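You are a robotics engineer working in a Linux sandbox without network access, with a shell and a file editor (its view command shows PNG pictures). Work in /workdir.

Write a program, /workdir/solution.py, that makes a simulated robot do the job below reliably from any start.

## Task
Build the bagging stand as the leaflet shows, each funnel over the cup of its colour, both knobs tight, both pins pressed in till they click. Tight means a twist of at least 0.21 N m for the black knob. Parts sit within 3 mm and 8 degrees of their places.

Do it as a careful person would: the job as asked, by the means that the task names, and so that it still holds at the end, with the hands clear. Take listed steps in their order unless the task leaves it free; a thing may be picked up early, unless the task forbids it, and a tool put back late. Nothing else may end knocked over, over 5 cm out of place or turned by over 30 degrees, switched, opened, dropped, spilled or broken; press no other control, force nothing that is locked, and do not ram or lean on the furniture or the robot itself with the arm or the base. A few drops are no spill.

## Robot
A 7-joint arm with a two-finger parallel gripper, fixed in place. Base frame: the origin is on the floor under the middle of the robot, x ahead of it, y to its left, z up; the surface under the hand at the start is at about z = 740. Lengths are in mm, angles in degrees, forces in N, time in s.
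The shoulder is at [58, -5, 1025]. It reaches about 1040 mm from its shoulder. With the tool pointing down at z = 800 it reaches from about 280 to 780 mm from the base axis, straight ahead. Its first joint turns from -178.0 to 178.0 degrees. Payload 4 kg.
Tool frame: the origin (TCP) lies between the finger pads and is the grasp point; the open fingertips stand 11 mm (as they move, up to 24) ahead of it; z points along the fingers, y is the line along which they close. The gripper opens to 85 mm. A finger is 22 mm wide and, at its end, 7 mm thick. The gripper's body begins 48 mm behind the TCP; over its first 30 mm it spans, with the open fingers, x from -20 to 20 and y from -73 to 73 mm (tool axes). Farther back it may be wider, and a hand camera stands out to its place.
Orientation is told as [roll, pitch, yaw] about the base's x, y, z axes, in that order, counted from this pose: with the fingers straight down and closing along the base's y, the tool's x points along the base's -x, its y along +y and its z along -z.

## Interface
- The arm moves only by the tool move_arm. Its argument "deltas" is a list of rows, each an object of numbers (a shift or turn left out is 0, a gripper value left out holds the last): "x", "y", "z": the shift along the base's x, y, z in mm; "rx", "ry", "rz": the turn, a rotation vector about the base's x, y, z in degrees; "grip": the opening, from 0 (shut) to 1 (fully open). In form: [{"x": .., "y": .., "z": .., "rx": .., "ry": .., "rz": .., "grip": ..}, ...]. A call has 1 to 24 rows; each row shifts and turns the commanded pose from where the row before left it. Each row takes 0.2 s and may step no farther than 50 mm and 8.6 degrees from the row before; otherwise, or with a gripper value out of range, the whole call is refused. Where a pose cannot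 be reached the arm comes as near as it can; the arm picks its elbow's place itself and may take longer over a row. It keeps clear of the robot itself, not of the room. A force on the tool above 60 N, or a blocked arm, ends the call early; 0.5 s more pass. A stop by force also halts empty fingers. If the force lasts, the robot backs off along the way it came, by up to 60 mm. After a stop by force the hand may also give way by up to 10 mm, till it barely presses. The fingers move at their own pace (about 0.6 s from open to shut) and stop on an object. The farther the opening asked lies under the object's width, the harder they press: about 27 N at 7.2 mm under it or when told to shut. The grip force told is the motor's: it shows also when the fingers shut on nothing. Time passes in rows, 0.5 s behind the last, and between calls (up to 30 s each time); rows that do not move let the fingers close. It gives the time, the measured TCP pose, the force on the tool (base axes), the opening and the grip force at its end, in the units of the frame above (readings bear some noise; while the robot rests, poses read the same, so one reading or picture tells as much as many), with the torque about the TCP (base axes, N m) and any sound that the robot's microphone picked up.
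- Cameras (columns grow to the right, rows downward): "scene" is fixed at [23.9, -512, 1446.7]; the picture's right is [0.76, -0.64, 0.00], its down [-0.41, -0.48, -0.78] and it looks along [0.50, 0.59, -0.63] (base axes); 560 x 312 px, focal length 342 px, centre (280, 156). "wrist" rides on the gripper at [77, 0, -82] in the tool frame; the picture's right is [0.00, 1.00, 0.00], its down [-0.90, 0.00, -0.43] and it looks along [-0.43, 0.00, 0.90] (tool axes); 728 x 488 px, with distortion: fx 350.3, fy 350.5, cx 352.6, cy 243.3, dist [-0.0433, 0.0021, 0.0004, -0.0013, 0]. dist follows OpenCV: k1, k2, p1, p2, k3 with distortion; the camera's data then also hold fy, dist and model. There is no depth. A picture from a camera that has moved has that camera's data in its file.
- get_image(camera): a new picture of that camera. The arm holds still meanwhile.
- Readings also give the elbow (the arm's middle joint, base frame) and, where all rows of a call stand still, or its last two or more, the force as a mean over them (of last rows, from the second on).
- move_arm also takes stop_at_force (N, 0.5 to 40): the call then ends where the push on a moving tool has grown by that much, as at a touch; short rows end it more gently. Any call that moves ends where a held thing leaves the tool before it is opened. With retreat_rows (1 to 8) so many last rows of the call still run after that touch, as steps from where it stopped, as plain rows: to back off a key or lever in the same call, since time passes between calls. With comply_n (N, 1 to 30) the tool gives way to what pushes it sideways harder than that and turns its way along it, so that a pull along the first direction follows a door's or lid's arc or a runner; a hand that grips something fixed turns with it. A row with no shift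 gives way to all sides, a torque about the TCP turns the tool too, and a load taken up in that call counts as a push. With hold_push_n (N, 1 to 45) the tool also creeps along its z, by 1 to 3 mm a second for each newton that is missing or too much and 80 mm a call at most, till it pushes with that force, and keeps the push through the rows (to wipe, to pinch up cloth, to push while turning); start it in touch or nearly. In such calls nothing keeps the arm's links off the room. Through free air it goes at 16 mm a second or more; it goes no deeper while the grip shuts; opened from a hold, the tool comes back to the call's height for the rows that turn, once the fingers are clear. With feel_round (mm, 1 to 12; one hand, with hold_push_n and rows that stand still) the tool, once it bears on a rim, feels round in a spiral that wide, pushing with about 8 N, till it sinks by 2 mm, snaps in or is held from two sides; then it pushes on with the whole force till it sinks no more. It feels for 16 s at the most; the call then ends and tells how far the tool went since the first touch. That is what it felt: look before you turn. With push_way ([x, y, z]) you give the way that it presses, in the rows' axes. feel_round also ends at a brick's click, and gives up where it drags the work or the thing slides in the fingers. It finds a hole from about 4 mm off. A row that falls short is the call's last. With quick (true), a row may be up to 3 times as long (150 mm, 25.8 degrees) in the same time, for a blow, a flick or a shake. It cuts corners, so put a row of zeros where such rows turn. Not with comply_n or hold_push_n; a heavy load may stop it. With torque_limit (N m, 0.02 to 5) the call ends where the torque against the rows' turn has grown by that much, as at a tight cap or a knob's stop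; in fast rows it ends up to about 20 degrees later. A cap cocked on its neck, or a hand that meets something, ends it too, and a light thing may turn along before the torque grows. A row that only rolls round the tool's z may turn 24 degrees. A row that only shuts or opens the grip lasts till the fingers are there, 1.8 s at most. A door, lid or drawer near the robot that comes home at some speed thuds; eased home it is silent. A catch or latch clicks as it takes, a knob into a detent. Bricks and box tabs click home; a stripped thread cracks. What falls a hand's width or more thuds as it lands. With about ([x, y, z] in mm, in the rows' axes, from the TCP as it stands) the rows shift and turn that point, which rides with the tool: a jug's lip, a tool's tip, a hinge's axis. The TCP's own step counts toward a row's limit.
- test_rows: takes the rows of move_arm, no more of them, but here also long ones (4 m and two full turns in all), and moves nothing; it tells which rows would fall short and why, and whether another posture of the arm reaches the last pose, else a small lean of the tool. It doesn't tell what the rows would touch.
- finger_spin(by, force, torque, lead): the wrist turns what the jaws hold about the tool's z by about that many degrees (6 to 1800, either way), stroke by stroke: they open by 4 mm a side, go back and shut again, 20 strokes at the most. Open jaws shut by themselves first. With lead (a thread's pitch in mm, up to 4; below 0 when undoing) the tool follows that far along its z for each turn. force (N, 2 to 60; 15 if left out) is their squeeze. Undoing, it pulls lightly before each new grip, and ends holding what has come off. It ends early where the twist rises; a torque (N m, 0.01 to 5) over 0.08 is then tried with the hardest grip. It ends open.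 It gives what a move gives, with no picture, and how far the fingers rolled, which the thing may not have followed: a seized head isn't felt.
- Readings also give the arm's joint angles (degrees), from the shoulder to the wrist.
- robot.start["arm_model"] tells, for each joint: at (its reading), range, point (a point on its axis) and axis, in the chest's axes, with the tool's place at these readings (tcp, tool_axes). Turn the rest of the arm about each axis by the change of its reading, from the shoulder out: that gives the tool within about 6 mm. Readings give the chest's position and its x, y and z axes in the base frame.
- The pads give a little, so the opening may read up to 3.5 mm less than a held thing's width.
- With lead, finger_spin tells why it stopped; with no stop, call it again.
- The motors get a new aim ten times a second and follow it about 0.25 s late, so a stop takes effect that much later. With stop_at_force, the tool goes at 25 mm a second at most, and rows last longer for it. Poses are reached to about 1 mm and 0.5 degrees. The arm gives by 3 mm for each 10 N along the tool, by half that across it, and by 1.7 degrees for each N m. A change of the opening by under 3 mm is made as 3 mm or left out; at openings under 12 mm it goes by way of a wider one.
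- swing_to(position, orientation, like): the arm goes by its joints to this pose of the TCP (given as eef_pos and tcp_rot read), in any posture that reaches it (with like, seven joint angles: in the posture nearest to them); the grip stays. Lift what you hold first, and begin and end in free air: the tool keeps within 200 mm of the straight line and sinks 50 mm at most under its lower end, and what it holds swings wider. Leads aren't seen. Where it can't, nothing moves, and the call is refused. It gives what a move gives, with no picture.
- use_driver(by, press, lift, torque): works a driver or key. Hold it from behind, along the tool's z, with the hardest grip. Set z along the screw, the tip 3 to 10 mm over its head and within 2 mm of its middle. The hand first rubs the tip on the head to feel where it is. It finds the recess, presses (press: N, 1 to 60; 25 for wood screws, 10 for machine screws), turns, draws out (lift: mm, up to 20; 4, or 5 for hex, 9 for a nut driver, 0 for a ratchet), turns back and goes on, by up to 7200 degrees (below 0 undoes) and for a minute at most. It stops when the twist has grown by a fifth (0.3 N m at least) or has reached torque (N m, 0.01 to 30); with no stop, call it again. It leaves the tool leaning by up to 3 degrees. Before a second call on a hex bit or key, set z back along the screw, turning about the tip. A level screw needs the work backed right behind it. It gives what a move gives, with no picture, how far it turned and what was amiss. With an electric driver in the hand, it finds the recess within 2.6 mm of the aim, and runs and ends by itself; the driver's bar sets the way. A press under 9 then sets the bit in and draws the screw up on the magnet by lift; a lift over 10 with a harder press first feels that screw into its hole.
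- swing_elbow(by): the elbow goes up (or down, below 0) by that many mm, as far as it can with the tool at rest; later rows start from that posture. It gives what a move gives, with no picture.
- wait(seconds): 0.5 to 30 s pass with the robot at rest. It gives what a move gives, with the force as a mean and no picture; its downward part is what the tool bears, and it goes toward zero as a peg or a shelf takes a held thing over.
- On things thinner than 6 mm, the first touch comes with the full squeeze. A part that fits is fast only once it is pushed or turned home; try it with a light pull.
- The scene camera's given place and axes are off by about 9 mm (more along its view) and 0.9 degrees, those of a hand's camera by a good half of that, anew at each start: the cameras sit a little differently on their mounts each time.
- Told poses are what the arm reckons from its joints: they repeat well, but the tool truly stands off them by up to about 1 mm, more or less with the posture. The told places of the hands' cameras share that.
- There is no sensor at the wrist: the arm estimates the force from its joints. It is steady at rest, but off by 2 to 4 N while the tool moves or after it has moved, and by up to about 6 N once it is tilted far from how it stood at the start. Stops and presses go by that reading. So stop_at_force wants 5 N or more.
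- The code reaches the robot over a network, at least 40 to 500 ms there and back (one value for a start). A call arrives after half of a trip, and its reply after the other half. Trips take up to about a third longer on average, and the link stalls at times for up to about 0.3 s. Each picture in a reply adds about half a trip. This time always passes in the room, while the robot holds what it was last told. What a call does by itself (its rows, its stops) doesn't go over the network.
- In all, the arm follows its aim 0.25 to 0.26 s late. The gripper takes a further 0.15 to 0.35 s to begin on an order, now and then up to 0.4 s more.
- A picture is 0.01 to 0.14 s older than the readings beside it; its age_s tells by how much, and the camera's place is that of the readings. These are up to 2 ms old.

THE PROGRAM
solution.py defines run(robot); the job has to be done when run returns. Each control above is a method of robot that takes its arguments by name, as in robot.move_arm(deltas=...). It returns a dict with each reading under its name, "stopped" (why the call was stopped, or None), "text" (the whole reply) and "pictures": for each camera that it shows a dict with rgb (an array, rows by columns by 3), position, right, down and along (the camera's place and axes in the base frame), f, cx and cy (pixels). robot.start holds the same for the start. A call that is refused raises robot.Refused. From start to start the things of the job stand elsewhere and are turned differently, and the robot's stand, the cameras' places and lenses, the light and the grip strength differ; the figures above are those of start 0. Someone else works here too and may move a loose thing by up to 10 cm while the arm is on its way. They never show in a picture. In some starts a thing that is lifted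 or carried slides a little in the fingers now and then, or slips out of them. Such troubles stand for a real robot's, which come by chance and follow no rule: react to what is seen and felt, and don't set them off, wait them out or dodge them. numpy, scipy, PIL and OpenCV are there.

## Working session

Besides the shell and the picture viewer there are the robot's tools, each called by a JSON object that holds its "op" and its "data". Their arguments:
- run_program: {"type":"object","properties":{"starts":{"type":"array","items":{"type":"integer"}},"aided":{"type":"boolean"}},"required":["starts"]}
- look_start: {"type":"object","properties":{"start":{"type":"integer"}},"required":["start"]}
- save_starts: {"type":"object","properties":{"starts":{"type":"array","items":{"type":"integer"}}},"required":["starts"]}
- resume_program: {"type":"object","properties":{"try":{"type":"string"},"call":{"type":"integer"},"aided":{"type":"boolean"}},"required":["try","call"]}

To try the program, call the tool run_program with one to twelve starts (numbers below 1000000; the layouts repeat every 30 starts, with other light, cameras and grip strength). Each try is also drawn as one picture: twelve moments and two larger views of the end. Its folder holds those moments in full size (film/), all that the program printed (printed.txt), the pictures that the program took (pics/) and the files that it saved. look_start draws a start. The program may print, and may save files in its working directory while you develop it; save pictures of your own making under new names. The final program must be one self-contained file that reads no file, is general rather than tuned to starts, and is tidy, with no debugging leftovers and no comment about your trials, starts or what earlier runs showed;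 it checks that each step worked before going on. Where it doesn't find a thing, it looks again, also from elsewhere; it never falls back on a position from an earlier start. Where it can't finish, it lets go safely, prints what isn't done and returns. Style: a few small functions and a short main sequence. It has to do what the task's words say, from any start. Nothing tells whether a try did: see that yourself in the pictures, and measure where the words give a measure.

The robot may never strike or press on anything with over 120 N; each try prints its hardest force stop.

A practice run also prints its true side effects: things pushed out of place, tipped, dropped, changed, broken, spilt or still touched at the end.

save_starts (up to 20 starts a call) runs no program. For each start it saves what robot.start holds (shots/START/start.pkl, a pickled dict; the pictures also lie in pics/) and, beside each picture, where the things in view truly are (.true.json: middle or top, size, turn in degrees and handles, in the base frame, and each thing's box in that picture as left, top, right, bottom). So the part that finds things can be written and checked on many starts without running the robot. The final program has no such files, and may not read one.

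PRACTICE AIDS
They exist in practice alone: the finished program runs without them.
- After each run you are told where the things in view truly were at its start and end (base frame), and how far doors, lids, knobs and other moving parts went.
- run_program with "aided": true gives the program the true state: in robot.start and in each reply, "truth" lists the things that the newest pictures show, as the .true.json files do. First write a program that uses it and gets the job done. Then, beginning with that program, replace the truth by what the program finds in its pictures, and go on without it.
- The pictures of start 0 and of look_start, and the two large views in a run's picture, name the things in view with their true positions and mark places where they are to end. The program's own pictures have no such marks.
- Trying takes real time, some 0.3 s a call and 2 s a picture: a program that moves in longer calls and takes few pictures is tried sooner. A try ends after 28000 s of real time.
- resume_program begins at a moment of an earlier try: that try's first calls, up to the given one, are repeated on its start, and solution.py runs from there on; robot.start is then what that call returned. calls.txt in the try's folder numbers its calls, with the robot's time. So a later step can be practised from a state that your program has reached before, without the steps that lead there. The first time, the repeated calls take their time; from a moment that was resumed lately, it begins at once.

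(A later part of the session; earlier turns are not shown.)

```bash
cd /workdir && cat dev/src/40_find.py
```

```text
# ---------------------------------------------------------------- finding things

def neutral_colours(view):
    """The picture as hue, saturation and brightness, with its grey surfaces made neutral and 1 bright."""
    pixels = view.smooth[::4, ::4].reshape(-1, 3)
    grey = pixels[(pixels.min(1) > 0.68 * pixels.max(1)) & (pixels.min(1) > 80)]
    return cv2.cvtColor(view.smooth / np.median(np.r_[grey, [[160] * 3]], 0).astype(np.float32), cv2.COLOR_RGB2HSV)


def disc(radius, inner=0):
    radii = np.hypot(*np.mgrid[-int(radius):int(radius) + 1, -int(radius):int(radius) + 1])
    return ((radii >= inner) & (radii <= radius)).astype(np.uint8)


def washer_mask(saturation, brightness, scale):
    """A white washer may look like the table; what marks it is a dark spot in a pale ring (scale: pixels per mm)."""
    shade, face = cv2.GaussianBlur(np.log(brightness + 0.1), (0, 0), scale), disc(8.2 * scale, 6.8 * scale)
    around = cv2.erode(shade, face)
    spots = (around - shade) * (around > -0.75) * (cv2.filter2D(saturation, -1, face / face.sum()) < 0.22)
    middles = (spots == cv2.dilate(spots, disc(16 * scale))) * np.clip((spots - 0.04) / 0.12, 0, 1)
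    return cv2.dilate(middles, disc(11 * scale))


@lru_cache(maxsize=24)
def colour_masks(view):
    hue, saturation, brightness = np.moveaxis(neutral_colours(view), 2, 0)

    def tinted(middle, spread, least):
        return (abs(wrap(hue - middle)) < spread) & (saturation > least)

    fingers = np.zeros(hue.shape, np.uint8)
    for part in view.hand:
        cv2.fillConvexPoly(fingers, cv2.convexHull(view.project(part.corners).astype(np.int32)), 1)
    glare = view.smooth[..., :2].min(2) > 246
    yellow = ndimage.binary_dilation(tinted(50, 14, 0.48), iterations=12, mask=glare & tinted(60, 25, 0.14))
    masks = dict(red=tinted(-4, 19, 0.48), yellow=yellow, blue=tinted(228, 24, 0.28), green=tinted(138, 40, 0.2),
                 wood=tinted(28, 12, 0.17), glare=glare,
                 black=np.clip((0.62 - brightness) / 0.2, 0, 1) * (saturation < 0.35),
                 white=washer_mask(saturation, brightness, view.focal[0] / (view.eye[2] - TABLE_Z - BOARD_TOP)))
    free = 1 - cv2.dilate(fingers, np.ones((11, 11)))
    return {colour: (255.0 * mask * free).astype(np.uint8) for colour, mask in dict(masks, free=1).items()}


def colour_at(view, colour, points):
    """Whether the picture shows the colour at these points of the base frame."""
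    pixels = view.project(points).astype(np.float32)
    flat = np.pad(pixels.reshape(-1, 2), ((0, -(pixels.size // 2) % 1024), (0, 0))).reshape(-1, 1024, 2)
    return sample(colour_masks(view)[colour], flat).ravel()[:pixels.size // 2].reshape(pixels.shape[:-1]) / 255


def find_board(views):
    """Matches the outline of the board's bare wood with the views. Gives its pose and how well it matches."""
    cell = 5
    x, y = np.meshgrid(np.arange(-300, 1200, cell), np.arange(-800, 1000, cell))
    ground = np.stack([x, y, np.full(x.shape, TABLE_Z + BOARD_TOP)], -1)
    votes = sum(2 * colour_at(view, "wood", ground) - colour_at(view, "free", ground) for view in views)
    around = np.stack([*np.meshgrid(*[np.arange(-450, 451, cell)] * 2), np.full((181, 181), 15)], -1)
    best = (0, None)
    for yaw in range(0, 360, 3):
        points = around @ turn(yaw * Z)
        outside = BOARD.distance(points - 10 * Z)
        wood = (outside < 0) & (BASE.distance(points) > 0)
        pattern = (2.0 * wood - (outside < 35)).astype(np.float32)
        match = cv2.filter2D(np.clip(votes, -1, 1), -1, pattern, borderType=cv2.BORDER_CONSTANT) / abs(pattern).sum()
        if match.max() > best[0]:
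            best = (match.max(), pose(ground.reshape(-1, 3)[match.argmax()] - BOARD_TOP * Z, turn(yaw * Z)))
    return best[1], best[0]


def slants(image):
    """An image's edges, all about equally strong, as vectors at twice the angle of their normals."""
    dx, dy = [cv2.Sobel(image, -1, *order, scale=1 / 8) for order in ((1, 0), (0, 1))]
    slant = np.dstack([(dx * dx - dy * dy).sum(2), 2 * (dx * dy).sum(2)])
    return slant / (norm(slant, axis=2, keepdims=True) + 20)


def slants_along(tangents):
    x, y = tangents[..., 0], tangents[..., 1]
    return np.stack([y * y - x * x, -2 * x * y], -1)


def slide_search(views, thing, frame, ranges):
    """Slides the frame that carries a thing over x, y and yaw ranges, to where its edges show best."""
    shifts = np.array([(x, y, 0) for x in ranges[0] for y in ranges[1]], float)
    scores = np.zeros((len(ranges[2]), len(shifts)))
    for view in views:
        edges = thing.shape.edges(thing.moved(frame).local(view.eye))
        edges = edges[np.linspace(0, len(edges) - 1, 150).astype(int)]
        slant = cv2.GaussianBlur(slants(view.smooth) * (colour_masks(view)["free"][..., None] > 0), (0, 0), 2)
        for row, yaw in zip(scores, ranges[2]):
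            placed = frame @ pose(rotation=turn(yaw * Z)) @ thing.pose
            points = apply(placed, edges[:, :3])
            wanted = slants_along(unit(view.project(apply(placed, edges[:, :3] + edges[:, 3:])) - view.project(points)))
            row += (sample(slant, view.project(points + (shifts @ frame[:3, :3].T)[:, None])) * wanted).sum((1, 2))
    yaw, shift = np.unravel_index(scores.argmax(), scores.shape)
    start = frame @ pose(shifts[shift], turn(ranges[2][yaw] * Z))
    return fit(views, [thing], start, (8, 8, 1, 0.1, 0.1, 4), (6, 4, 3, 2, 2))


def find_leaflet(views, board):
    ranges = np.arange(-120, 121, 4), np.arange(-50, 51, 3), np.arange(-12, 12.1, 1)
    return slide_search(views, LEAFLET, board @ pose((0, 215, 0)), ranges)


def read_colour_order(views, leaflet):
    """The funnels' colours from left to right in the leaflet's picture from above."""
    def shown(order):
        return sum(colour_at(view, colour, apply(leaflet, spot)).sum()
                   for view in views for colour, spot in zip(order, FUNNELS_ON_LEAFLET))
    return max(itertools.permutations(("blue", "yellow", "red")), key=shown)


@lru_cache(maxsize=None)
def attitudes(shape):
    """The ways in which a part may be turned as it lies about."""
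    if isinstance(shape, Block):
        return [turn(yaw * Z) @ turn(pitch * Y) @ turn(roll * X)
                for yaw in range(0, 180, 12) for pitch in (0, -18, 18) for roll in (0, -25, 25, 90)]
    if shape is WASHER:
        return [np.eye(3)] + [turn(yaw * Z) @ turn(42 * Y) for yaw in range(0, 360, 45)]
    tilts = (0, 18, 36, 54, 72, 90) + (() if shape in (TUBE, PIN) else (110, 135, 180))
    return [turn(yaw * Z) @ turn(tilt * Y) for tilt in tilts
            for yaw in np.linspace(0, 360, 1 + int(23 * np.sin(np.radians(tilt))), endpoint=False)]


def masking(colour):
    """What may show in place of this colour where a thing of it is."""
    return {"red", "yellow", "blue", "green", "glare" if colour == "yellow" else colour} - {colour}


class Space:
    """A grid of points in the board's frame; tells how well each agrees with a colour in the views."""
    CELL = 3

    def __init__(self, views, board, low, high, blockers, false_leads):
        self.views, self.board, self.low, self.high, self.blockers = views, board, low, high, blockers
        self.false_leads = false_leads
        axes = [np.arange(a, b, self.CELL, dtype=np.float32) for a, b in zip(low, high)]
        layers = np.stack(np.meshgrid(*axes, indexing="ij"), -1)
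        self.points = np.array([apply(board, layer).astype(np.float32) for layer in layers])
        self.pixels = [np.array([view.project(layer.reshape(-1, 3)).round().astype(np.int16) for layer in self.points])
                       for view in views]

    def holds(self, point):
        inside = apply(inv(self.board), point)
        return (self.low < inside).all() and (inside < self.high).all()

    def floor(self, cell):
        """A level grid over it, in the board's frame."""
        x, y = np.meshgrid(*[np.arange(a, b, cell) for a, b in zip(self.low[:2], self.high[:2])])
        return np.stack([x, y, 0 * x], -1)

    def views_of(self, spot):
        return [view for view in self.views if colour_at(view, "free", spot[None])[0] > 0.5]

    def doubts(self, thing):
        """How often a find at that place has come to nothing."""
        return sum(norm(thing.place - lead) < 15 for lead in self.false_leads)

    def merit(self, thing):
        return thing.score * 0.6 ** self.doubts(thing)

    @lru_cache(maxsize=1)
    def agreement(self, colour):
        hits = sum(cv2.remap(colour_masks(view)[colour], pixels, None, cv2.INTER_NEAREST) / np.float32(255)
                   for view, pixels in zip(self.views, self.pixels))
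        hits = hits.reshape(self.points.shape[:3])
        likely = hits > 1
        points, seen = self.points[likely], 0.3
        for view in self.views if len(points) else ():
            hidden = np.any([thing.hides(points, view.eye) for thing in self.blockers], 0)
            hit = colour_at(view, colour, points)
            others = sum(colour_at(view, other, points) for other in masking(colour))
            hits[likely] -= hit * hidden
            seen = seen + np.maximum(colour_at(view, "free", points) - 0.7 * others, hit) * ~hidden
        hits[likely] /= seen
        return hits * likely

    def spots(self, shape, colour, known):
        """The cells where the middle of such a part may be: in that colour, near a support, and on no other part."""
        core = ndimage.uniform_filter(self.agreement(colour), max(3, int(1.2 * shape.half.min() / self.CELL) | 1))
        cells = np.argwhere(core > 0.4)
        points = self.points[tuple(cells.T)]
        gaps = np.array([thing.distance(points) for thing in known])
        free = (gaps > 0.5 * shape.half.min()).all(0)
        free &= gaps[[thing.name != "leaflet" for thing in known]].min(0) < shape.half.max() + 6
        for thing in known:
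            level = abs(thing.local(points * (1, 1, 0) + thing.place * Z))
            apart = (level > thing.shape.half + 0.7 * shape.half.min()).any(1) | (abs(points - thing.place)[:, 2] > 70)
            free &= apart | (thing.colour != colour)
        return cells[free][np.argsort(-core[tuple(cells[free].T)])[:5000]]

    def guesses(self, shape, colour, known):
        """For each spot of that colour, the poses that keep most of the shape inside it."""
        cells = self.spots(shape, colour, known)
        skin = shape.rims[np.linspace(0, len(shape.rims) - 1, 70).astype(int), :3]
        skin = np.r_[skin * (1 - 1.5 / shape.half), skin[::3] * (0.8, 0.8, 0.3)]
        padded, turns = np.pad(self.agreement(colour), 16), attitudes(shape)
        strides = np.array(padded.strides) // padded.itemsize
        cover = np.array([padded.ravel()[((cells + 16) @ strides)[:, None]
                                         + np.round(skin @ way.T / self.CELL).astype(int) @ strides].mean(1)
                          for way in turns])
        while cover.size and cover.max() > 0.3:
            apart = norm((cells - cells[cover.max(0).argmax()])[:, :2], axis=1) * self.CELL
            near = apart < 4 + 0.7 * shape.half.max()
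            local, cells_near = cover[:, near], cells[near]
            ranked = sorted({0, *np.argsort(-local.max(1))[:8]})
            yield [pose(self.points[tuple(cells_near[local[k].argmax()])], self.board[:3, :3] @ turns[k]) for k in ranked]
            cover, cells = cover[:, ~near], cells[~near]


def unexplained(view, known):
    """A mask of the picture without the hand and without the edges of known things."""
    mask = colour_masks(view)["free"].copy()
    for thing in known:
        edges = apply_to_edges(thing.pose, thing.shape.edges(thing.local(view.eye)))
        edges = edges[view.frames(view.project(edges[:, :3]), -30) & ~thing.hides(edges[:, :3], view.eye)]
        ends = edges[:, None, :3] + edges[:, None, 3:] * [[-1], [1]] * max(2, thing.shape.half.max() / 24)
        cv2.polylines(mask, view.project(ends).round().astype(np.int32), False, 0, 5)
    return mask


def peaks(match):
    """The flat indices of a map's highest few peaks."""
    found = np.flatnonzero((match == cv2.dilate(match, np.ones((15, 15)))) & (match > 0))
    return found[np.argsort(-match.flat[found])[:8]]


def upright_guesses(space, known):
    """The poses in which the flanks of a pin that stands on the base, the board or the table show."""
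    feet, match, seen = space.floor(1.5), 0, 0.7
    for support in (BOARD, BASE):
        feet[(abs(support.local(feet)) < support.shape.half)[..., :2].all(-1), 2] = support.bounds[1][2]
    feet = apply(space.board, feet)
    for view in space.views:
        slant = cv2.GaussianBlur(slants(view.smooth) * (unexplained(view, known) > 250)[..., None], (0, 0), 2)
        foot, top = view.project(feet), view.project(feet + 50 * Z)
        flanks = sum(sample(slant, foot + share * (top - foot)) for share in np.linspace(0.1, 0.9, 7))
        match = match + (flanks * slants_along(unit(top - foot))).sum(-1)
        seen = seen + (sample(colour_masks(view)["free"], foot) > 250)
    return [[pose(feet.reshape(-1, 3)[k] + PIN.half[2] * Z)] for k in peaks(match / seen)]


def outline_guesses(space, shape, known):
    """For a part that its colour does not give away: the poses, with its axis level or flat, where its outline shows."""
    flat, cell = (turn(90 * Y), 1.5) if isinstance(shape, Lathe) else (np.eye(3), 2.5)
    outline = apply_to_edges(pose(rotation=flat), shape.edges(1000 * flat[2]))
    middles = np.array([top for top in (0, BOARD_TOP, BASE_TOP, BRIDGE_TOP) if top < space.high[2]]) - outline[:, 2].min()
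    outline, reach = outline[outline[:, 2] > -0.5], int(norm(shape.half) / cell) + 2
    grid, masks, found = space.floor(cell), [unexplained(view, known) for view in space.views], []
    for middle in middles:
        ground, slant, seen = apply(space.board, grid + (middle + np.percentile(outline[:, 2], 30)) * Z), 0, 0.7
        for view, mask in zip(space.views, masks):
            pixels = view.project(ground)
            slant = slant + slants(sample(view.smooth, pixels)) * (sample(mask, pixels) > 250)[..., None]
            seen = seen + (sample(colour_masks(view)["free"], pixels) > 250)[..., None]
        slant = cv2.GaussianBlur(slant / seen, (0, 0), 0.8)
        open_air = space.blockers[0].distance(apply(space.board, grid + middle * Z)) > shape.half.min()
        if middle > BRIDGE_TOP:
            open_air &= (abs(grid - ROW_Y * Y) < BRIDGE.half).all(-1)
        for yaw in np.arange(0, 360 if shape is PAD else 180, 200 / reach):
            edges, pattern = apply_to_edges(pose(rotation=turn(yaw * Z)), outline), np.zeros((2 * reach + 1,) * 2 + (2,))
            np.add.at(pattern, tuple((edges[:, 1::-1] / cell + reach).round().astype(int).T), slants_along(edges[:, 3:]))
            match = sum(cv2.filter2D(slant[..., k], -1, pattern[..., k]) for k in (0, 1)) * open_air
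            found += [(match.flat[k], space.board @ pose(grid.reshape(-1, 3)[k] + middle * Z, turn(yaw * Z) @ flat))
                      for k in peaks(match)]
    poses = [guess for _, guess in sorted(found, key=lambda option: -option[0])]
    while poses:
        near = [norm((guess - poses[0])[:2, 3]) < 15 for guess in poses]
        yield list(itertools.compress(poses, near))[:4]
        poses = list(itertools.compress(poses, np.logical_not(near)))


def colour_share(thing, views, others):
    """How much of a thing shows in its colour."""
    points, hits, seen = apply(thing.pose, thing.shape.rims[:, :3] * (1 - 1.5 / thing.shape.half)), 0, 10
    for view in views:
        shown = ~np.any([other.hides(points, view.eye) for other in others], 0)
        masked = sum(colour_at(view, other, points) for other in masking(thing.colour))
        hit = colour_at(view, thing.colour, points)
        hits += hit @ shown
        seen += np.maximum(colour_at(view, "free", points) - 0.7 * masked, hit) @ (0.4 + 0.6 * shown)
    return (hits / seen) ** (0.6 if thing.shape in (WASHER, TUBE) else 1)


def gap_under(thing, others):
    points = thing.skin(2) if thing.shape is PIN else apply(thing.pose, thing.shape.rims[:, :3])
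    return min(other.distance(points).min() for other in others)


def strip(view, pin, lengths, breadths):
    """The colours of the picture on a grid along and across a pin."""
    along = pin.pose[:3, 2]
    across = unit(np.cross(along, view.eye - pin.place))
    return sample(view.smooth, view.project(pin.place + np.outer(lengths, along)[:, None] + np.outer(breadths, across)))


def gleam(pin, views):
    """From 0.5 to 1: how plainly a bright line runs along a pin, which tells it from its shadow."""
    ridges = [0]
    for view in views:
        profile = np.median(strip(view, pin, np.arange(-20, 21), np.arange(-3.5, 3.6, 0.5)), 0).mean(1)
        flanks = np.maximum(np.minimum.accumulate(profile), np.minimum.accumulate(profile[::-1])[::-1])
        ridges.append((profile - flanks)[4:-4].max() / (profile.mean() + 10))
    return 0.5 + 0.5 * min(np.mean(sorted(ridges)[len(ridges) // 2:]) / 0.05, 1)


def evidence(thing, views, others):
    """How much of the pictures a fitted thing explains: edges that show count for it, the others against it."""
    likely = 0.8 if thing.pose[2, 2] < -0.5 and thing.shape is not KEEPER else 1
    score = thing.score * (gleam(thing, views) if thing.shape is PIN else 1)
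    return likely * (score - 0.25) * sum(len(visible_edges(view, [thing], others)) for view in views)


def flipped(part):
    """The part in the other attitude that has much the same outline."""
    return replace(part, pose=part.pose @ pose(rotation=turn((90 if part.shape is KEEPER else 180) * X)))


def mouth_first(cup, views):
    """The cup with its z out of its mouth: the end that looks much darker inside than on its rim."""
    def hollowness(end):
        rings = apply(end.pose, [ring(radius, CUP.half[2], 24)[:, :3] for radius in (19.5, 15, 12, 8, 4)])
        facing = [view for view in views if angle_between(view.eye - rings[0].mean(0), end.pose[:3, 2]) < 70
                  and colour_at(view, "free", rings).mean() > 0.8]
        shades = [np.log(sample(view.smooth, view.project(rings)).max(2) + 10) for view in facing]
        log("hollow", [round(float(np.median(s[0]) - np.percentile(s[1:], 20)), 2) for s in shades]) if 50 < tilt_of(end) < 130 and end.score > .5 and len(views) == 5 else 0  # dbg
        return sum(np.median(shade[0]) - np.percentile(shade[1:], 20) - 0.43 for shade in shades)

    return max((cup, flipped(cup)), key=hollowness)


def best_fit(part, guesses, views, others):
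    """Fits the part from each guess, then tries the best one turned, slid along, flipped, higher and lower."""
    def best_of(starts, reaches):
        tries = [refit(replace(part, pose=start), views, others, reaches=reaches) for start in starts]
        return max(tries, key=lambda thing: evidence(thing, views, others))

    close = any(norm(view.eye - guesses[0][:3, 3]) < 280 for view in views)
    best = best_of(guesses, (9, 7, 5, 4, 3) if close else (5, 4, 3))
    if close and part.shape in (KNOB, WASHER) and best.score < 0.7:
        ways = [turn(yaw * Z) @ turn(tilt * Y) for tilt in (35, 80) for yaw in range(0, 360, 60)]
        best = best_of([best.pose] + [pose(best.place, way) for way in ways], (9, 7, 5, 4, 3))
    if part.shape is PIN:
        aside = unit(np.cross(best.pose[:3, 2], Z) + 0.01 * X)
        best = best_of([pose(step * aside) @ start for start in (best.pose, guesses[0]) for step in (0, -3, 3, -6, 6)],
                       (3, 3, 2))
    if part.shape in (KEEPER, TUBE, PIN):
        length = np.eye(3)[part.shape.half.argmax()]
        best = best_of([best.pose @ pose(slide * length) for slide in (0, -7, 7, -14, 14)],
                       (3, 3, 2) if part.shape is PIN else (6, 4, 3))
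    lifts = 0, 5, -5, -np.clip(gap_under(best, others), -12, 12)
    best = best_of([pose(lift * Z) @ end.pose for lift in lifts for end in (best, flipped(best))], (4, 3, 2, 2))
    return mouth_first(best, views) if part.shape is CUP else best


def bar_contrast(view, pin):
    """How much a pin stands out from any blend of its two sides and, if it lies, from what is past its ends."""
    past_one, one, other, past_other = [strip(view, pin, np.arange(a, a + 10), np.arange(-6, 6.1, 0.5)).mean(0)
                                        for a in (-39, -20, 11, 30)]
    profile, inside = (one + other) / 2, slice(7, 18)
    blends = np.linspace(profile[0], profile[-1], 20)[:, None]
    contrasts = [norm(profile[inside] - blends, axis=2).min(0).max()]
    if abs(pin.pose[2, 2]) < 0.9:
        contrasts += [norm((one - past_one)[inside], axis=1).mean(), norm((other - past_other)[inside], axis=1).mean()]
    return min(contrasts) / (norm(profile, axis=1).mean() + 1)


def tip_contrast(view, pin):
    """How much shows just past the shoulder at a pin's upper end, where a point would be."""
    band = strip(view, pin, np.arange(19, 34, 0.2), np.arange(-2, 2.1, 0.25))
    shoulder = norm(band[3:-22] - band[:-25], axis=2).mean(1).argmax() + 2
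    tip = band[shoulder:, 4:-4]
    return norm(tip[4:7].mean(0) - tip[14:19].mean(0), axis=1).mean()


def standing_out(thing, views, others):
    """How sure it is that a thing's edges are its own: enough show, round no other colour, and they end with it."""
    sure = min(sum(len(visible_edges(view, [thing], others)) for view in views) / 110, 1)
    inside = apply(thing.pose, np.outer(range(-14, 15), Z) if thing.shape is PIN else thing.shape.rims[:, :3] * 0.8)
    foreign = ("yellow", "green", "red", "blue") if thing.shape is PIN else ("wood",)
    sure *= 1 - sum(colour_at(view, colour, inside).mean() for view in views for colour in foreign) / max(len(views), 1)
    if thing.shape is PIN and views:
        bar = np.median([bar_contrast(view, thing) for view in views]); BARS.append((thing, bar, sure))  # dbg
        sure *= min(np.median([bar_contrast(view, thing) for view in views]) / 0.08, 1)
        sure *= gleam(thing, views) if abs(thing.pose[2, 2]) < 0.9 else 1
    if thing.shape is WASHER:
        along = unit(np.cross(thing.pose[:3, 2], Z))
        beyond = [thing.moved(pose(end * thing.shape.half.max() * along)) for end in (-2, 2)]
        running_on = max(refit(copy, views, [], [0.3] * 6, [2]).score for copy in beyond)
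        sure *= np.clip(1.5 - 1.5 * running_on / (thing.score + 0.01), 0, 1)
    return sure


def best_spot(space, part, known, spots, likeness):
    """The best fit of a part among the first few spots, or None."""
    found = []
    for guesses in itertools.islice(spots, 10):
        spot = guesses[0][:3, 3]
        views = space.views_of(spot)
        others = [thing for thing in known if thing.distance(spot) < 90 + part.shape.half.max()]
        best = best_fit(part, guesses + [hint for hint in part.hints if norm(hint[:3, 3] - spot) < 25], views, others)
        gap = gap_under(best, [thing for thing in others if thing.name != "leaflet"])
        resting = np.exp(-(max(abs(gap) - (7 if part.shape is PAD else 4), 0) / 6) ** 2)
        found.append(replace(best, score=best.score * resting * likeness(best, views, others) * (len(views) > 1)))
        log("   spot", found[-1].score, best.score, apply(inv(space.board), best.place), tilt_of(best)) if VERBOSE else 0  # dbg
        if space.merit(found[-1]) > 0.62:
            break
    return max(found, key=space.merit, default=None)


def find_part(space, part, known):
    """The best match for a part: at its hints, or where its colour or outline shows and no known thing is. Or None."""
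    def promise(guesses):
        views = space.views_of(guesses[0][:3, 3])
        rough = [refit(replace(part, pose=guess), views, [], reaches=(4, 3, 2)) for guess in guesses[:2]]
        return max(space.merit(thing) * standing_out(thing, views, []) for thing in rough)

    hinted, found = [[hint] for hint in part.hints if space.holds(hint[:3, 3])], None
    if part.colour:
        spots = [*itertools.islice(space.guesses(part.shape, part.colour, known), 10 - len(hinted)), *hinted]
        found = best_spot(space, part, known, spots, colour_share)
    if not part.colour or part.shape is WASHER and not (found and space.merit(found) > 0.42):
        outlines = (guesses for guesses in outline_guesses(space, part.shape, known)
                    if part.colour or (inv(space.board) @ guesses[0])[0, 3] < BOARD.shape.half[0] + 30)
        if part.shape is PIN:
            outlines = sorted([*itertools.islice(outlines, 50), *upright_guesses(space, known)], key=promise, reverse=True)
        options = [found, best_spot(space, part, known, itertools.chain(hinted, outlines), standing_out)]
        found = max(filter(None, options), key=space.merit, default=None)
    return found
```

```bash
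cd /workdir && cat dev/src/70_bench.py && cat dev/lib.py && cat dev/t40.py
```

```text
# ---------------------------------------------------------------- the bench as it is known

COLOURS = ("blue", "yellow", "red")
KIT = ([Thing(f"{colour} {name}", shape, None, colour) for name, shape in (("funnel", FUNNEL), ("cup", CUP))
        for colour in COLOURS] + [Thing("keeper", KEEPER, None, "yellow")]
       + [Thing(f"{which} {name}", shape, None, colour) for which in ("left", "right")
          for name, shape, colour in (("tube", TUBE, "green"), ("knob", KNOB, "black"), ("washer", WASHER, "white"))])
STORED = [standing("bridge", BRIDGE, 0, -100, 21), standing("pad", PAD, 260, -110, 17),
          standing("far pin", PIN, 288, 130, 11), standing("near pin", PIN, 332, 130, 11)]
FOUND = 0.35
OUTSKIRTS = [(580, -50, 20), (-540, -50, 20)]     # beside the board, where a part may have rolled


@dataclass
class Bench:
    board: np.ndarray
    base: np.ndarray = None
    leaflet: np.ndarray = None
    parts: dict = field(default_factory=dict)
    last_seen: dict = field(default_factory=dict)
    uneven: list = field(default_factory=list)          # spots where a part met something as it was set down
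    false_leads: list = field(default_factory=list)     # spots where a part seemed to be, but was not

    def lose(self, part):
        self.parts.pop(part.name, None)
        self.last_seen[part.name] = part.place * (1, 1, 0) + (TABLE_Z + 20) * Z

    def doubt(self, part):
        self.false_leads.append(part.place)
        if part.name in self.last_seen:
            self.parts.pop(part.name, None)
        else:
            self.lose(part)

    def carry(self, support, before, after):
        """Moves the parts that lie on a support along with its frame."""
        for name, part in self.parts.items():
            if (abs(support.moved(before).local(part.place)[:2]) < support.shape.half[:2]).all():
                self.parts[name] = part.moved(after @ inv(before))

    def move_board(self, board):
        self.carry(BOARD, self.board, board)
        self.board, self.base = board, board @ inv(self.board) @ self.base

    def move_base(self, base):
        self.carry(BASE, self.base, base)
        self.base = base

    def obstacles(self, without=None):
        return ([thing.moved(self.board) for thing in (TABLE, *FITTINGS, *CLEATS, *NEXT_BENCH)]
                + [thing.moved(self.base) for thing in STAND] + [BEHIND_LEAFLET.moved(self.leaflet)]
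                + [part for part in self.parts.values() if without is None or part.name != without.name])

    def known(self, without=None):
        return [thing for thing in self.obstacles(without) if thing.name != "neighbour"]


UNKNOWN = [box("table", (-2000, -2000, 0), (2000, 2000, TABLE_Z + 150))]


def look_from(arm, tools, obstacles):
    """A picture from the first of these poses of the hand that is clear and comfortable."""
    costs = [max(posture(tool)[1], 1.2) + k / 4 if room_for(tool, hand_skin(85), obstacles) > 8 else np.inf
             for k, tool in enumerate(tools)]
    if np.isinf(costs).all():
        raise Trouble("the camera cannot be brought there")
    travel(arm, tools[np.argmin(costs)], obstacles, 85)
    return arm.look()


def view_from(arm, frame, eye, target, top=Y, obstacles=UNKNOWN):
    """A picture from an eye to a target, all given in a frame; from farther out where the arm would be cramped."""
    eye, target, top = apply(frame, eye), apply(frame, target), frame[:3, :3] @ top
    outward = unit(X + unit(target * (1, 1, 0)))
    return look_from(arm, [arm.looking(eye + shift * outward, target, top) for shift in range(0, 121, 20)], obstacles)


def overview(arm):
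    """Looks down from high up, at one bearing after another, till the board shows."""
    arm.go(within_reach(pose([*arm.tool[:2, 3], TABLE_Z + 380], arm.tool[:3, :3])))
    views, ahead = [], np.degrees(np.arctan2(arm.tool[1, 3], arm.tool[0, 3]))
    for bearing in (np.clip(ahead, -15, 60), 45, 0, -45, 90):
        views.append(view_from(arm, pose(TABLE_Z * Z, turn(bearing * Z)), (500, 0, 560), (500, 0, 0), X))
        board, match = find_board(views)
        log("board", match)  # dbg
        if match > 0.5:
            return board, views
    raise Trouble("the work board was not found")


def survey(arm, board, shift=0):
    """Pictures all over the board and the table round it."""
    near = [((x + shift, -70, 385), (x + shift, -130, 0)) for x in (-340, -170, 0, 170, 340)]
    far = [((x - shift, 90, 390), (x - shift, 110, 0)) for x in (350, 230, 70, -120, -240, -360)]
    views = []
    for stand in near + far:
        with suppress(Trouble):
            views.append(view_from(arm, board, *stand))
    return views


def place_board(arm, bench, views):
    """Measures the board's pose finely, and the camera's errors with it."""
    slanted = [view_from(arm, bench.board, (110 * side, 10, 330), (20 * side, 20, 20), side * X + 0.2 * Y)
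               for side in (-1, 1)]
    bench.board, arm.correction = calibrate(views + slanted, bench.board)
    bench.base = bench.board


def read_leaflet(arm, bench, views):
    """Finds the leaflet, with a second look from elsewhere if it hardly shows. Gives its order of colours."""
    bench.leaflet, score = find_leaflet(views[-6:], bench.board)
    if score < 0.33:
        views = survey(arm, bench.board, 45)
        bench.leaflet, score = find_leaflet(views[-6:], bench.board)
    log("calibrated", bench.board[:3, 3], turn_of(bench.board[:3, :3]), arm.correction, "leaflet", score)  # dbg
    if score < 0.2:
        raise Trouble("the leaflet was not found")
    return read_colour_order(views, bench.leaflet)


def space_for(bench, views, low=(-550, -230), high=(450, 460)):
    """The room in which parts may lie; it takes in the top of the stand once the bridge is up there."""
    blockers = [BEHIND_LEAFLET.moved(bench.leaflet), BASE.moved(bench.base)]
    blockers += [part for part in bench.parts.values() if part.shape is BRIDGE and part.place[2] > TABLE_Z + 90]
    return Space(views, bench.board, (*low, 0), (*high, 150 if len(blockers) > 2 else 102), blockers, bench.false_leads)


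def explore(arm):
    """Finds the board, the leaflet and the parts. Gives the bench and the leaflet's order of colours."""
    board, views = overview(arm)
    bench = Bench(board)
    views += survey(arm, board)
    place_board(arm, bench, views)
    colours = read_leaflet(arm, bench, views)
    bench.parts = {part.name: replace(part.moved(bench.board), checked=True) for part in STORED}
    space = space_for(bench, views[-11:])
    for part in KIT:
        found = find_part(space, part, bench.known())
        if found and found.score > FOUND:
            bench.parts[part.name] = found
        log(part.name, *([found.score, apply(inv(bench.board), found.place), angle_between(found.pose[:3, 2], Z)] if found else []))  # dbg
    return bench, colours


def views_round(arm, bench, spot, height, spread, along=None):
    """Pictures of a spot from three sides, and from both ends of a level way along, as far as the arm gets there."""
    frame, views = pose(spot, turn(np.degrees(np.arctan2(spot[1], spot[0])) * Z)), []
    stands = [(spread * np.array(side), (0, 0, 0)) for side in ((-0.3, 1, 0), (0.4, 0, 0), (-0.3, -1, 0))]
    for way in () if along is None else unit(along * (1, 1, 0)) @ frame[:3, :3] * [[1], [-1]]:
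        stands.append((160 * way, 70 * way))
    for eye, target in stands:
        for rise in (0, 60, 120):
            try:
                views.append(view_from(arm, frame, eye + (height + rise) * Z, target, X, bench.obstacles()))
                break
            except Trouble:
                continue
    return views


def space_near(arm, bench, part, spot, reach, along=None):
    """Looks at all the room in which a part lies if it is within that reach of a spot."""
    views = views_round(arm, bench, spot, 200 + reach, 60 + 0.3 * reach, along)
    if len(views) < 2:
        raise Trouble(f"there is no room to look at the {part.name}")
    middle, margin = apply(inv(bench.board), spot)[:2], reach + max(45, part.shape.half.max())
    return space_for(bench, views, middle - margin, middle + margin)


def search(arm, bench, part):
    """The likeliest place of a part that is not known: round where it was last seen, all over, then farther out."""
    def spaces_round(spots):
        for spot in spots:
            with suppress(Trouble):
                yield space_near(arm, bench, part, spot, 130)

    def spaces():
        yield from spaces_round([bench.last_seen[part.name]] if part.name in bench.last_seen else [])
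        yield space_for(bench, survey(arm, bench.board))
        yield from spaces_round(apply(bench.board, OUTSKIRTS))
        yield space_for(bench, survey(arm, bench.board, 45))

    best, merit = None, 0
    for space in spaces():
        found = find_part(space, part, bench.known())
        log("search", part.name, len(space.views), *([found.score, apply(inv(bench.board), found.place)] if found else []))  # dbg
        if found and found.score > 0.2 and space.merit(found) > merit:
            best, merit = found, space.merit(found)
        if merit > FOUND:
            break
    if not best:
        raise Trouble(f"the {part.name} was not found")
    bench.parts[part.name] = best
    return best


def inspect(arm, bench, part):
    """The pose of a part as pictures from close by show it."""
    lying_cup = part.shape is CUP and abs(part.pose[2, 2]) < 0.65
    space = space_near(arm, bench, part, part.place, 15, part.pose[:3, 2] if lying_cup else None)
    found = find_part(space, replace(part, hints=[part.pose]), bench.known(part))
    log("inspected", *([found.score, apply(inv(bench.board), found.place), tilt_of(found), true_error(arm, found)] if found else []))  # dbg
    unsure = part.shape in (WASHER, KNOB) and part.score < 0.55
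    enough = (0.48 if unsure else FOUND) * 0.8 ** space.doubts(part)
    if not found or found.score < max(enough, 0.26):
        bench.doubt(part)
        raise Trouble(f"the {part.name} is not where it seemed to be")
    return found


def point_first(arm, bench, pin):
    """The pin with its z out of its pointed end, as a look from very close by tells if it lies."""
    if abs(pin.pose[2, 2]) > 0.8:
        return pin if pin.pose[2, 2] > 0 else flipped(pin)
    along, beside = pin.pose[:3, 2], unit(np.cross(pin.pose[:3, 2], Z))
    tools = [arm.looking(pin.place + height * (Z + 0.2 * top), pin.place - 0.28 * height * top, top)
             for height in range(105, 240, 15) for top in (beside, -beside)]
    view = look_from(arm, tools, bench.obstacles())
    starts = [pin.moved(pose(a * beside + b * along)) for a in (0, -2, 2, -4, 4) for b in (0, -3, 3, -7, 7)]
    seen = max([refit_along(start, np.eye(3), [view], bench.known(pin), (2, 2, 0.5, 0.5, 0.5, 3), (5, 4, 3, 2, 2))
                for start in starts], key=lambda thing: thing.score * gleam(thing, [view]))
    log("close look", norm(view.eye - pin.place), seen.score, repr(seen.pose[:3].round(4).tolist()), seen.place - pin.place, tip_contrast(view, seen), tip_contrast(view, flipped(seen)), true_error(arm, seen))  # dbg
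    seen = max((seen, flipped(seen)), key=lambda end: tip_contrast(view, end))
    if seen.score < 0.3 or tip_contrast(view, seen) < 8:
        bench.doubt(pin)
        raise Trouble(f"the {pin.name} does not show from close by")
    return seen
import glob as _g
for _f in sorted(_g.glob('/workdir/dev/src/*.py')): exec(compile(open(_f).read(),_f,'exec'))
np.set_printoptions(precision=2,suppress=True,linewidth=200)
DATA=['009_start%d'%s for s in (61,62,63,64,66,68,70,74,76,77,78,84)]
def load(run):
    d=pickle.load(open(f'/workdir/runs/{run}/data.pkl','rb')); V=[]
    for s in d['shots']:
        if s['cam']!='wrist': continue
        p=dict(s['pic']); p['rgb']=cv2.imdecode(p['rgb'],1)
        v=View(p,s['T'],s['width'],d['mount'],np.zeros(9)); v.tag=s['tag']; v.truth=s['truth']; v.width=s['width']; V.append(v)
    return d,V
def overlay(v,things,others=(),sc=2,around=None,size=110,col=(255,0,255)):
    im=cv2.resize(v.rgb[...,::-1],None,fx=sc,fy=sc,interpolation=cv2.INTER_CUBIC)
    if things:
      for u in (v.project(visible_edges(v,things,others)[:,:3])+.5)*sc-.5:
        cv2.circle(im,tuple(np.round(u*16).astype(int)),14,col,-1,cv2.LINE_AA,4)
    if around is not None:
        c=(v.project(np.array(around))*sc); return cv2.getRectSubPix(im,(int(size*sc),int(size*sc)),tuple(map(float,c)))
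    return im
def grid(ims,cols,f='/tmp/a.png'):
    h=max(i.shape[0] for i in ims); w=max(i.shape[1] for i in ims)
    ims=[np.pad(i,((0,h-i.shape[0]),(0,w-i.shape[1]),(0,0))) for i in ims]
    while len(ims)%cols: ims.append(np.zeros_like(ims[0]))
    cv2.imwrite(f,np.vstack([np.hstack(ims[i:i+cols]) for i in range(0,len(ims),cols)]))
def truth_of(V):
    out=[]
    for v in V:
        for t in v.truth or []:
            if not any(t['name']==o['name'] and norm(np.subtract(t['centre'],o['centre']))<4 for o in out): out.append(t)
    return out
def ortho(v,B,z,x0,x1,y0,y1,sc):
    Xg,Yg=np.meshgrid(np.arange(x0,x1,1/sc),np.arange(y1,y0,-1/sc))
    return cv2.remap(v.rgb,v.project(apply(B,np.stack([Xg,Yg,Xg*0+z],-1))).astype(np.float32),None,cv2.INTER_CUBIC)[...,::-1].copy()
def calibrated(run,tags=('survey','cal','over')):
    d,V=load(run)
    B,C=calibrate([v for v in V if v.tag in tags],pose((6,-5,0))@pickle.load(open('/tmp/cal0.pkl','rb'))[DATA.index(run)][0])
    for v in V: v.correct(C)
    return d,V,B,C
def quick(i):
    d,V=load(DATA[i]); B,C=pickle.load(open('/workdir/dev/cal.pkl','rb'))[i]
    for v in V: v.correct(C)
    return d,V,B,C
import json
def state(run,n):
    d=pickle.load(open(f'/workdir/runs/{run}/state{n}.pkl','rb')); parts={p.name:p for p in KIT+STORED}
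    return d,Bench(d['board'],d.get('base',d['board']),d['leaflet'],{k:replace(parts[k],pose=p,score=s,checked=c) for k,(p,s,c) in d['parts'].items()})
def pics(run):
    """call number -> picture file"""
    looks=[int(l.split()[0][1:]) for l in open(f'/workdir/runs/{run}/log.txt') if l.rstrip().endswith(' look')]
    files=sorted(_g.glob(f"/workdir/runs/{run}/pics/*_wrist.png"),key=lambda f:int(os.path.basename(f).split("_")[0]))
    return dict(zip(looks[::-1],files[::-1]))
def view_of(run,call,d,width=85):
    f=pics(run)[call]; p=json.load(open(f[:-4]+'.json')); p['rgb']=cv2.imread(f)[...,::-1].copy()
    return View(p,*pickle.load(open(f'/workdir/runs/{run}/shots.pkl','rb'))[call],d['mount'],d['correction'])
def looks(run,after):
    L=open(f'runs/{run}/log.txt').read().split('\n'); i0=[i for i,l in enumerate(L) if after in l][0]
    return [int(l.split()[0][1:]) for l in L[i0:] if l.endswith(' look')]
exec(open('/workdir/dev/lib.py').read())
import sys
def redo(run,st,pat,name,skip=0,n=3,kind='search',verbose=False):
    global VERBOSE
    d,b=state(run,st); t,seat=[x for x in leaflet_steps(COLOURS) if x[0].name==name][0]; b.parts.pop(name,None)
    t=replace(t,hints=([] if t.pose is None else [b.board@t.pose])+[b.base@seat])
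    V=[view_of(run,c,d) for c in looks(run,pat)[skip:skip+n]]
    if n<=5:
        rays=[(v.eye,v.camera[:3,2]) for v in V[:3]]; Am=sum(np.eye(3)-np.outer(a,a) for e,a in rays); spot=np.linalg.solve(Am,sum((np.eye(3)-np.outer(a,a))@e for e,a in rays))
        mid=apply(inv(b.board),spot)[:2]; m=175 if kind=='search' else 60; space=space_for(b,V,mid-m,mid+m)
    else: space=space_for(b,V)
    VERBOSE=verbose; LOG.clear(); t0=time.time(); f=find_part(space,t,b.known())
    if verbose: builtins.print('\n'.join(LOG))
    builtins.print(run,name,kind,n,f and (round(float(f.score),2),apply(inv(b.board),f.place).round(),round(tilt_of(f))),round(time.time()-t0),'s',flush=True); return f,V,b
if __name__=='__main__' and len(sys.argv)==1 and 't40' in sys.argv[0]:
    redo('042_start307',2,'DROP red cup','red cup'); redo('042_start307',2,'DROP red cup','red cup',3,kind='inspect')
    redo('042_start302',10,'DROP blue funnel','blue funnel'); redo('042_start302',10,'DROP blue funnel','blue funnel',3,11)
    redo('042_start305',14,'DROP near pin','near pin',verbose=True); redo('042_start305',14,'DROP near pin','near pin',3,11,verbose=True)
    redo('042_start300',13,'DROP far pin','far pin'); redo('042_start300',13,'DROP far pin','far pin',3,kind='inspect')
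```

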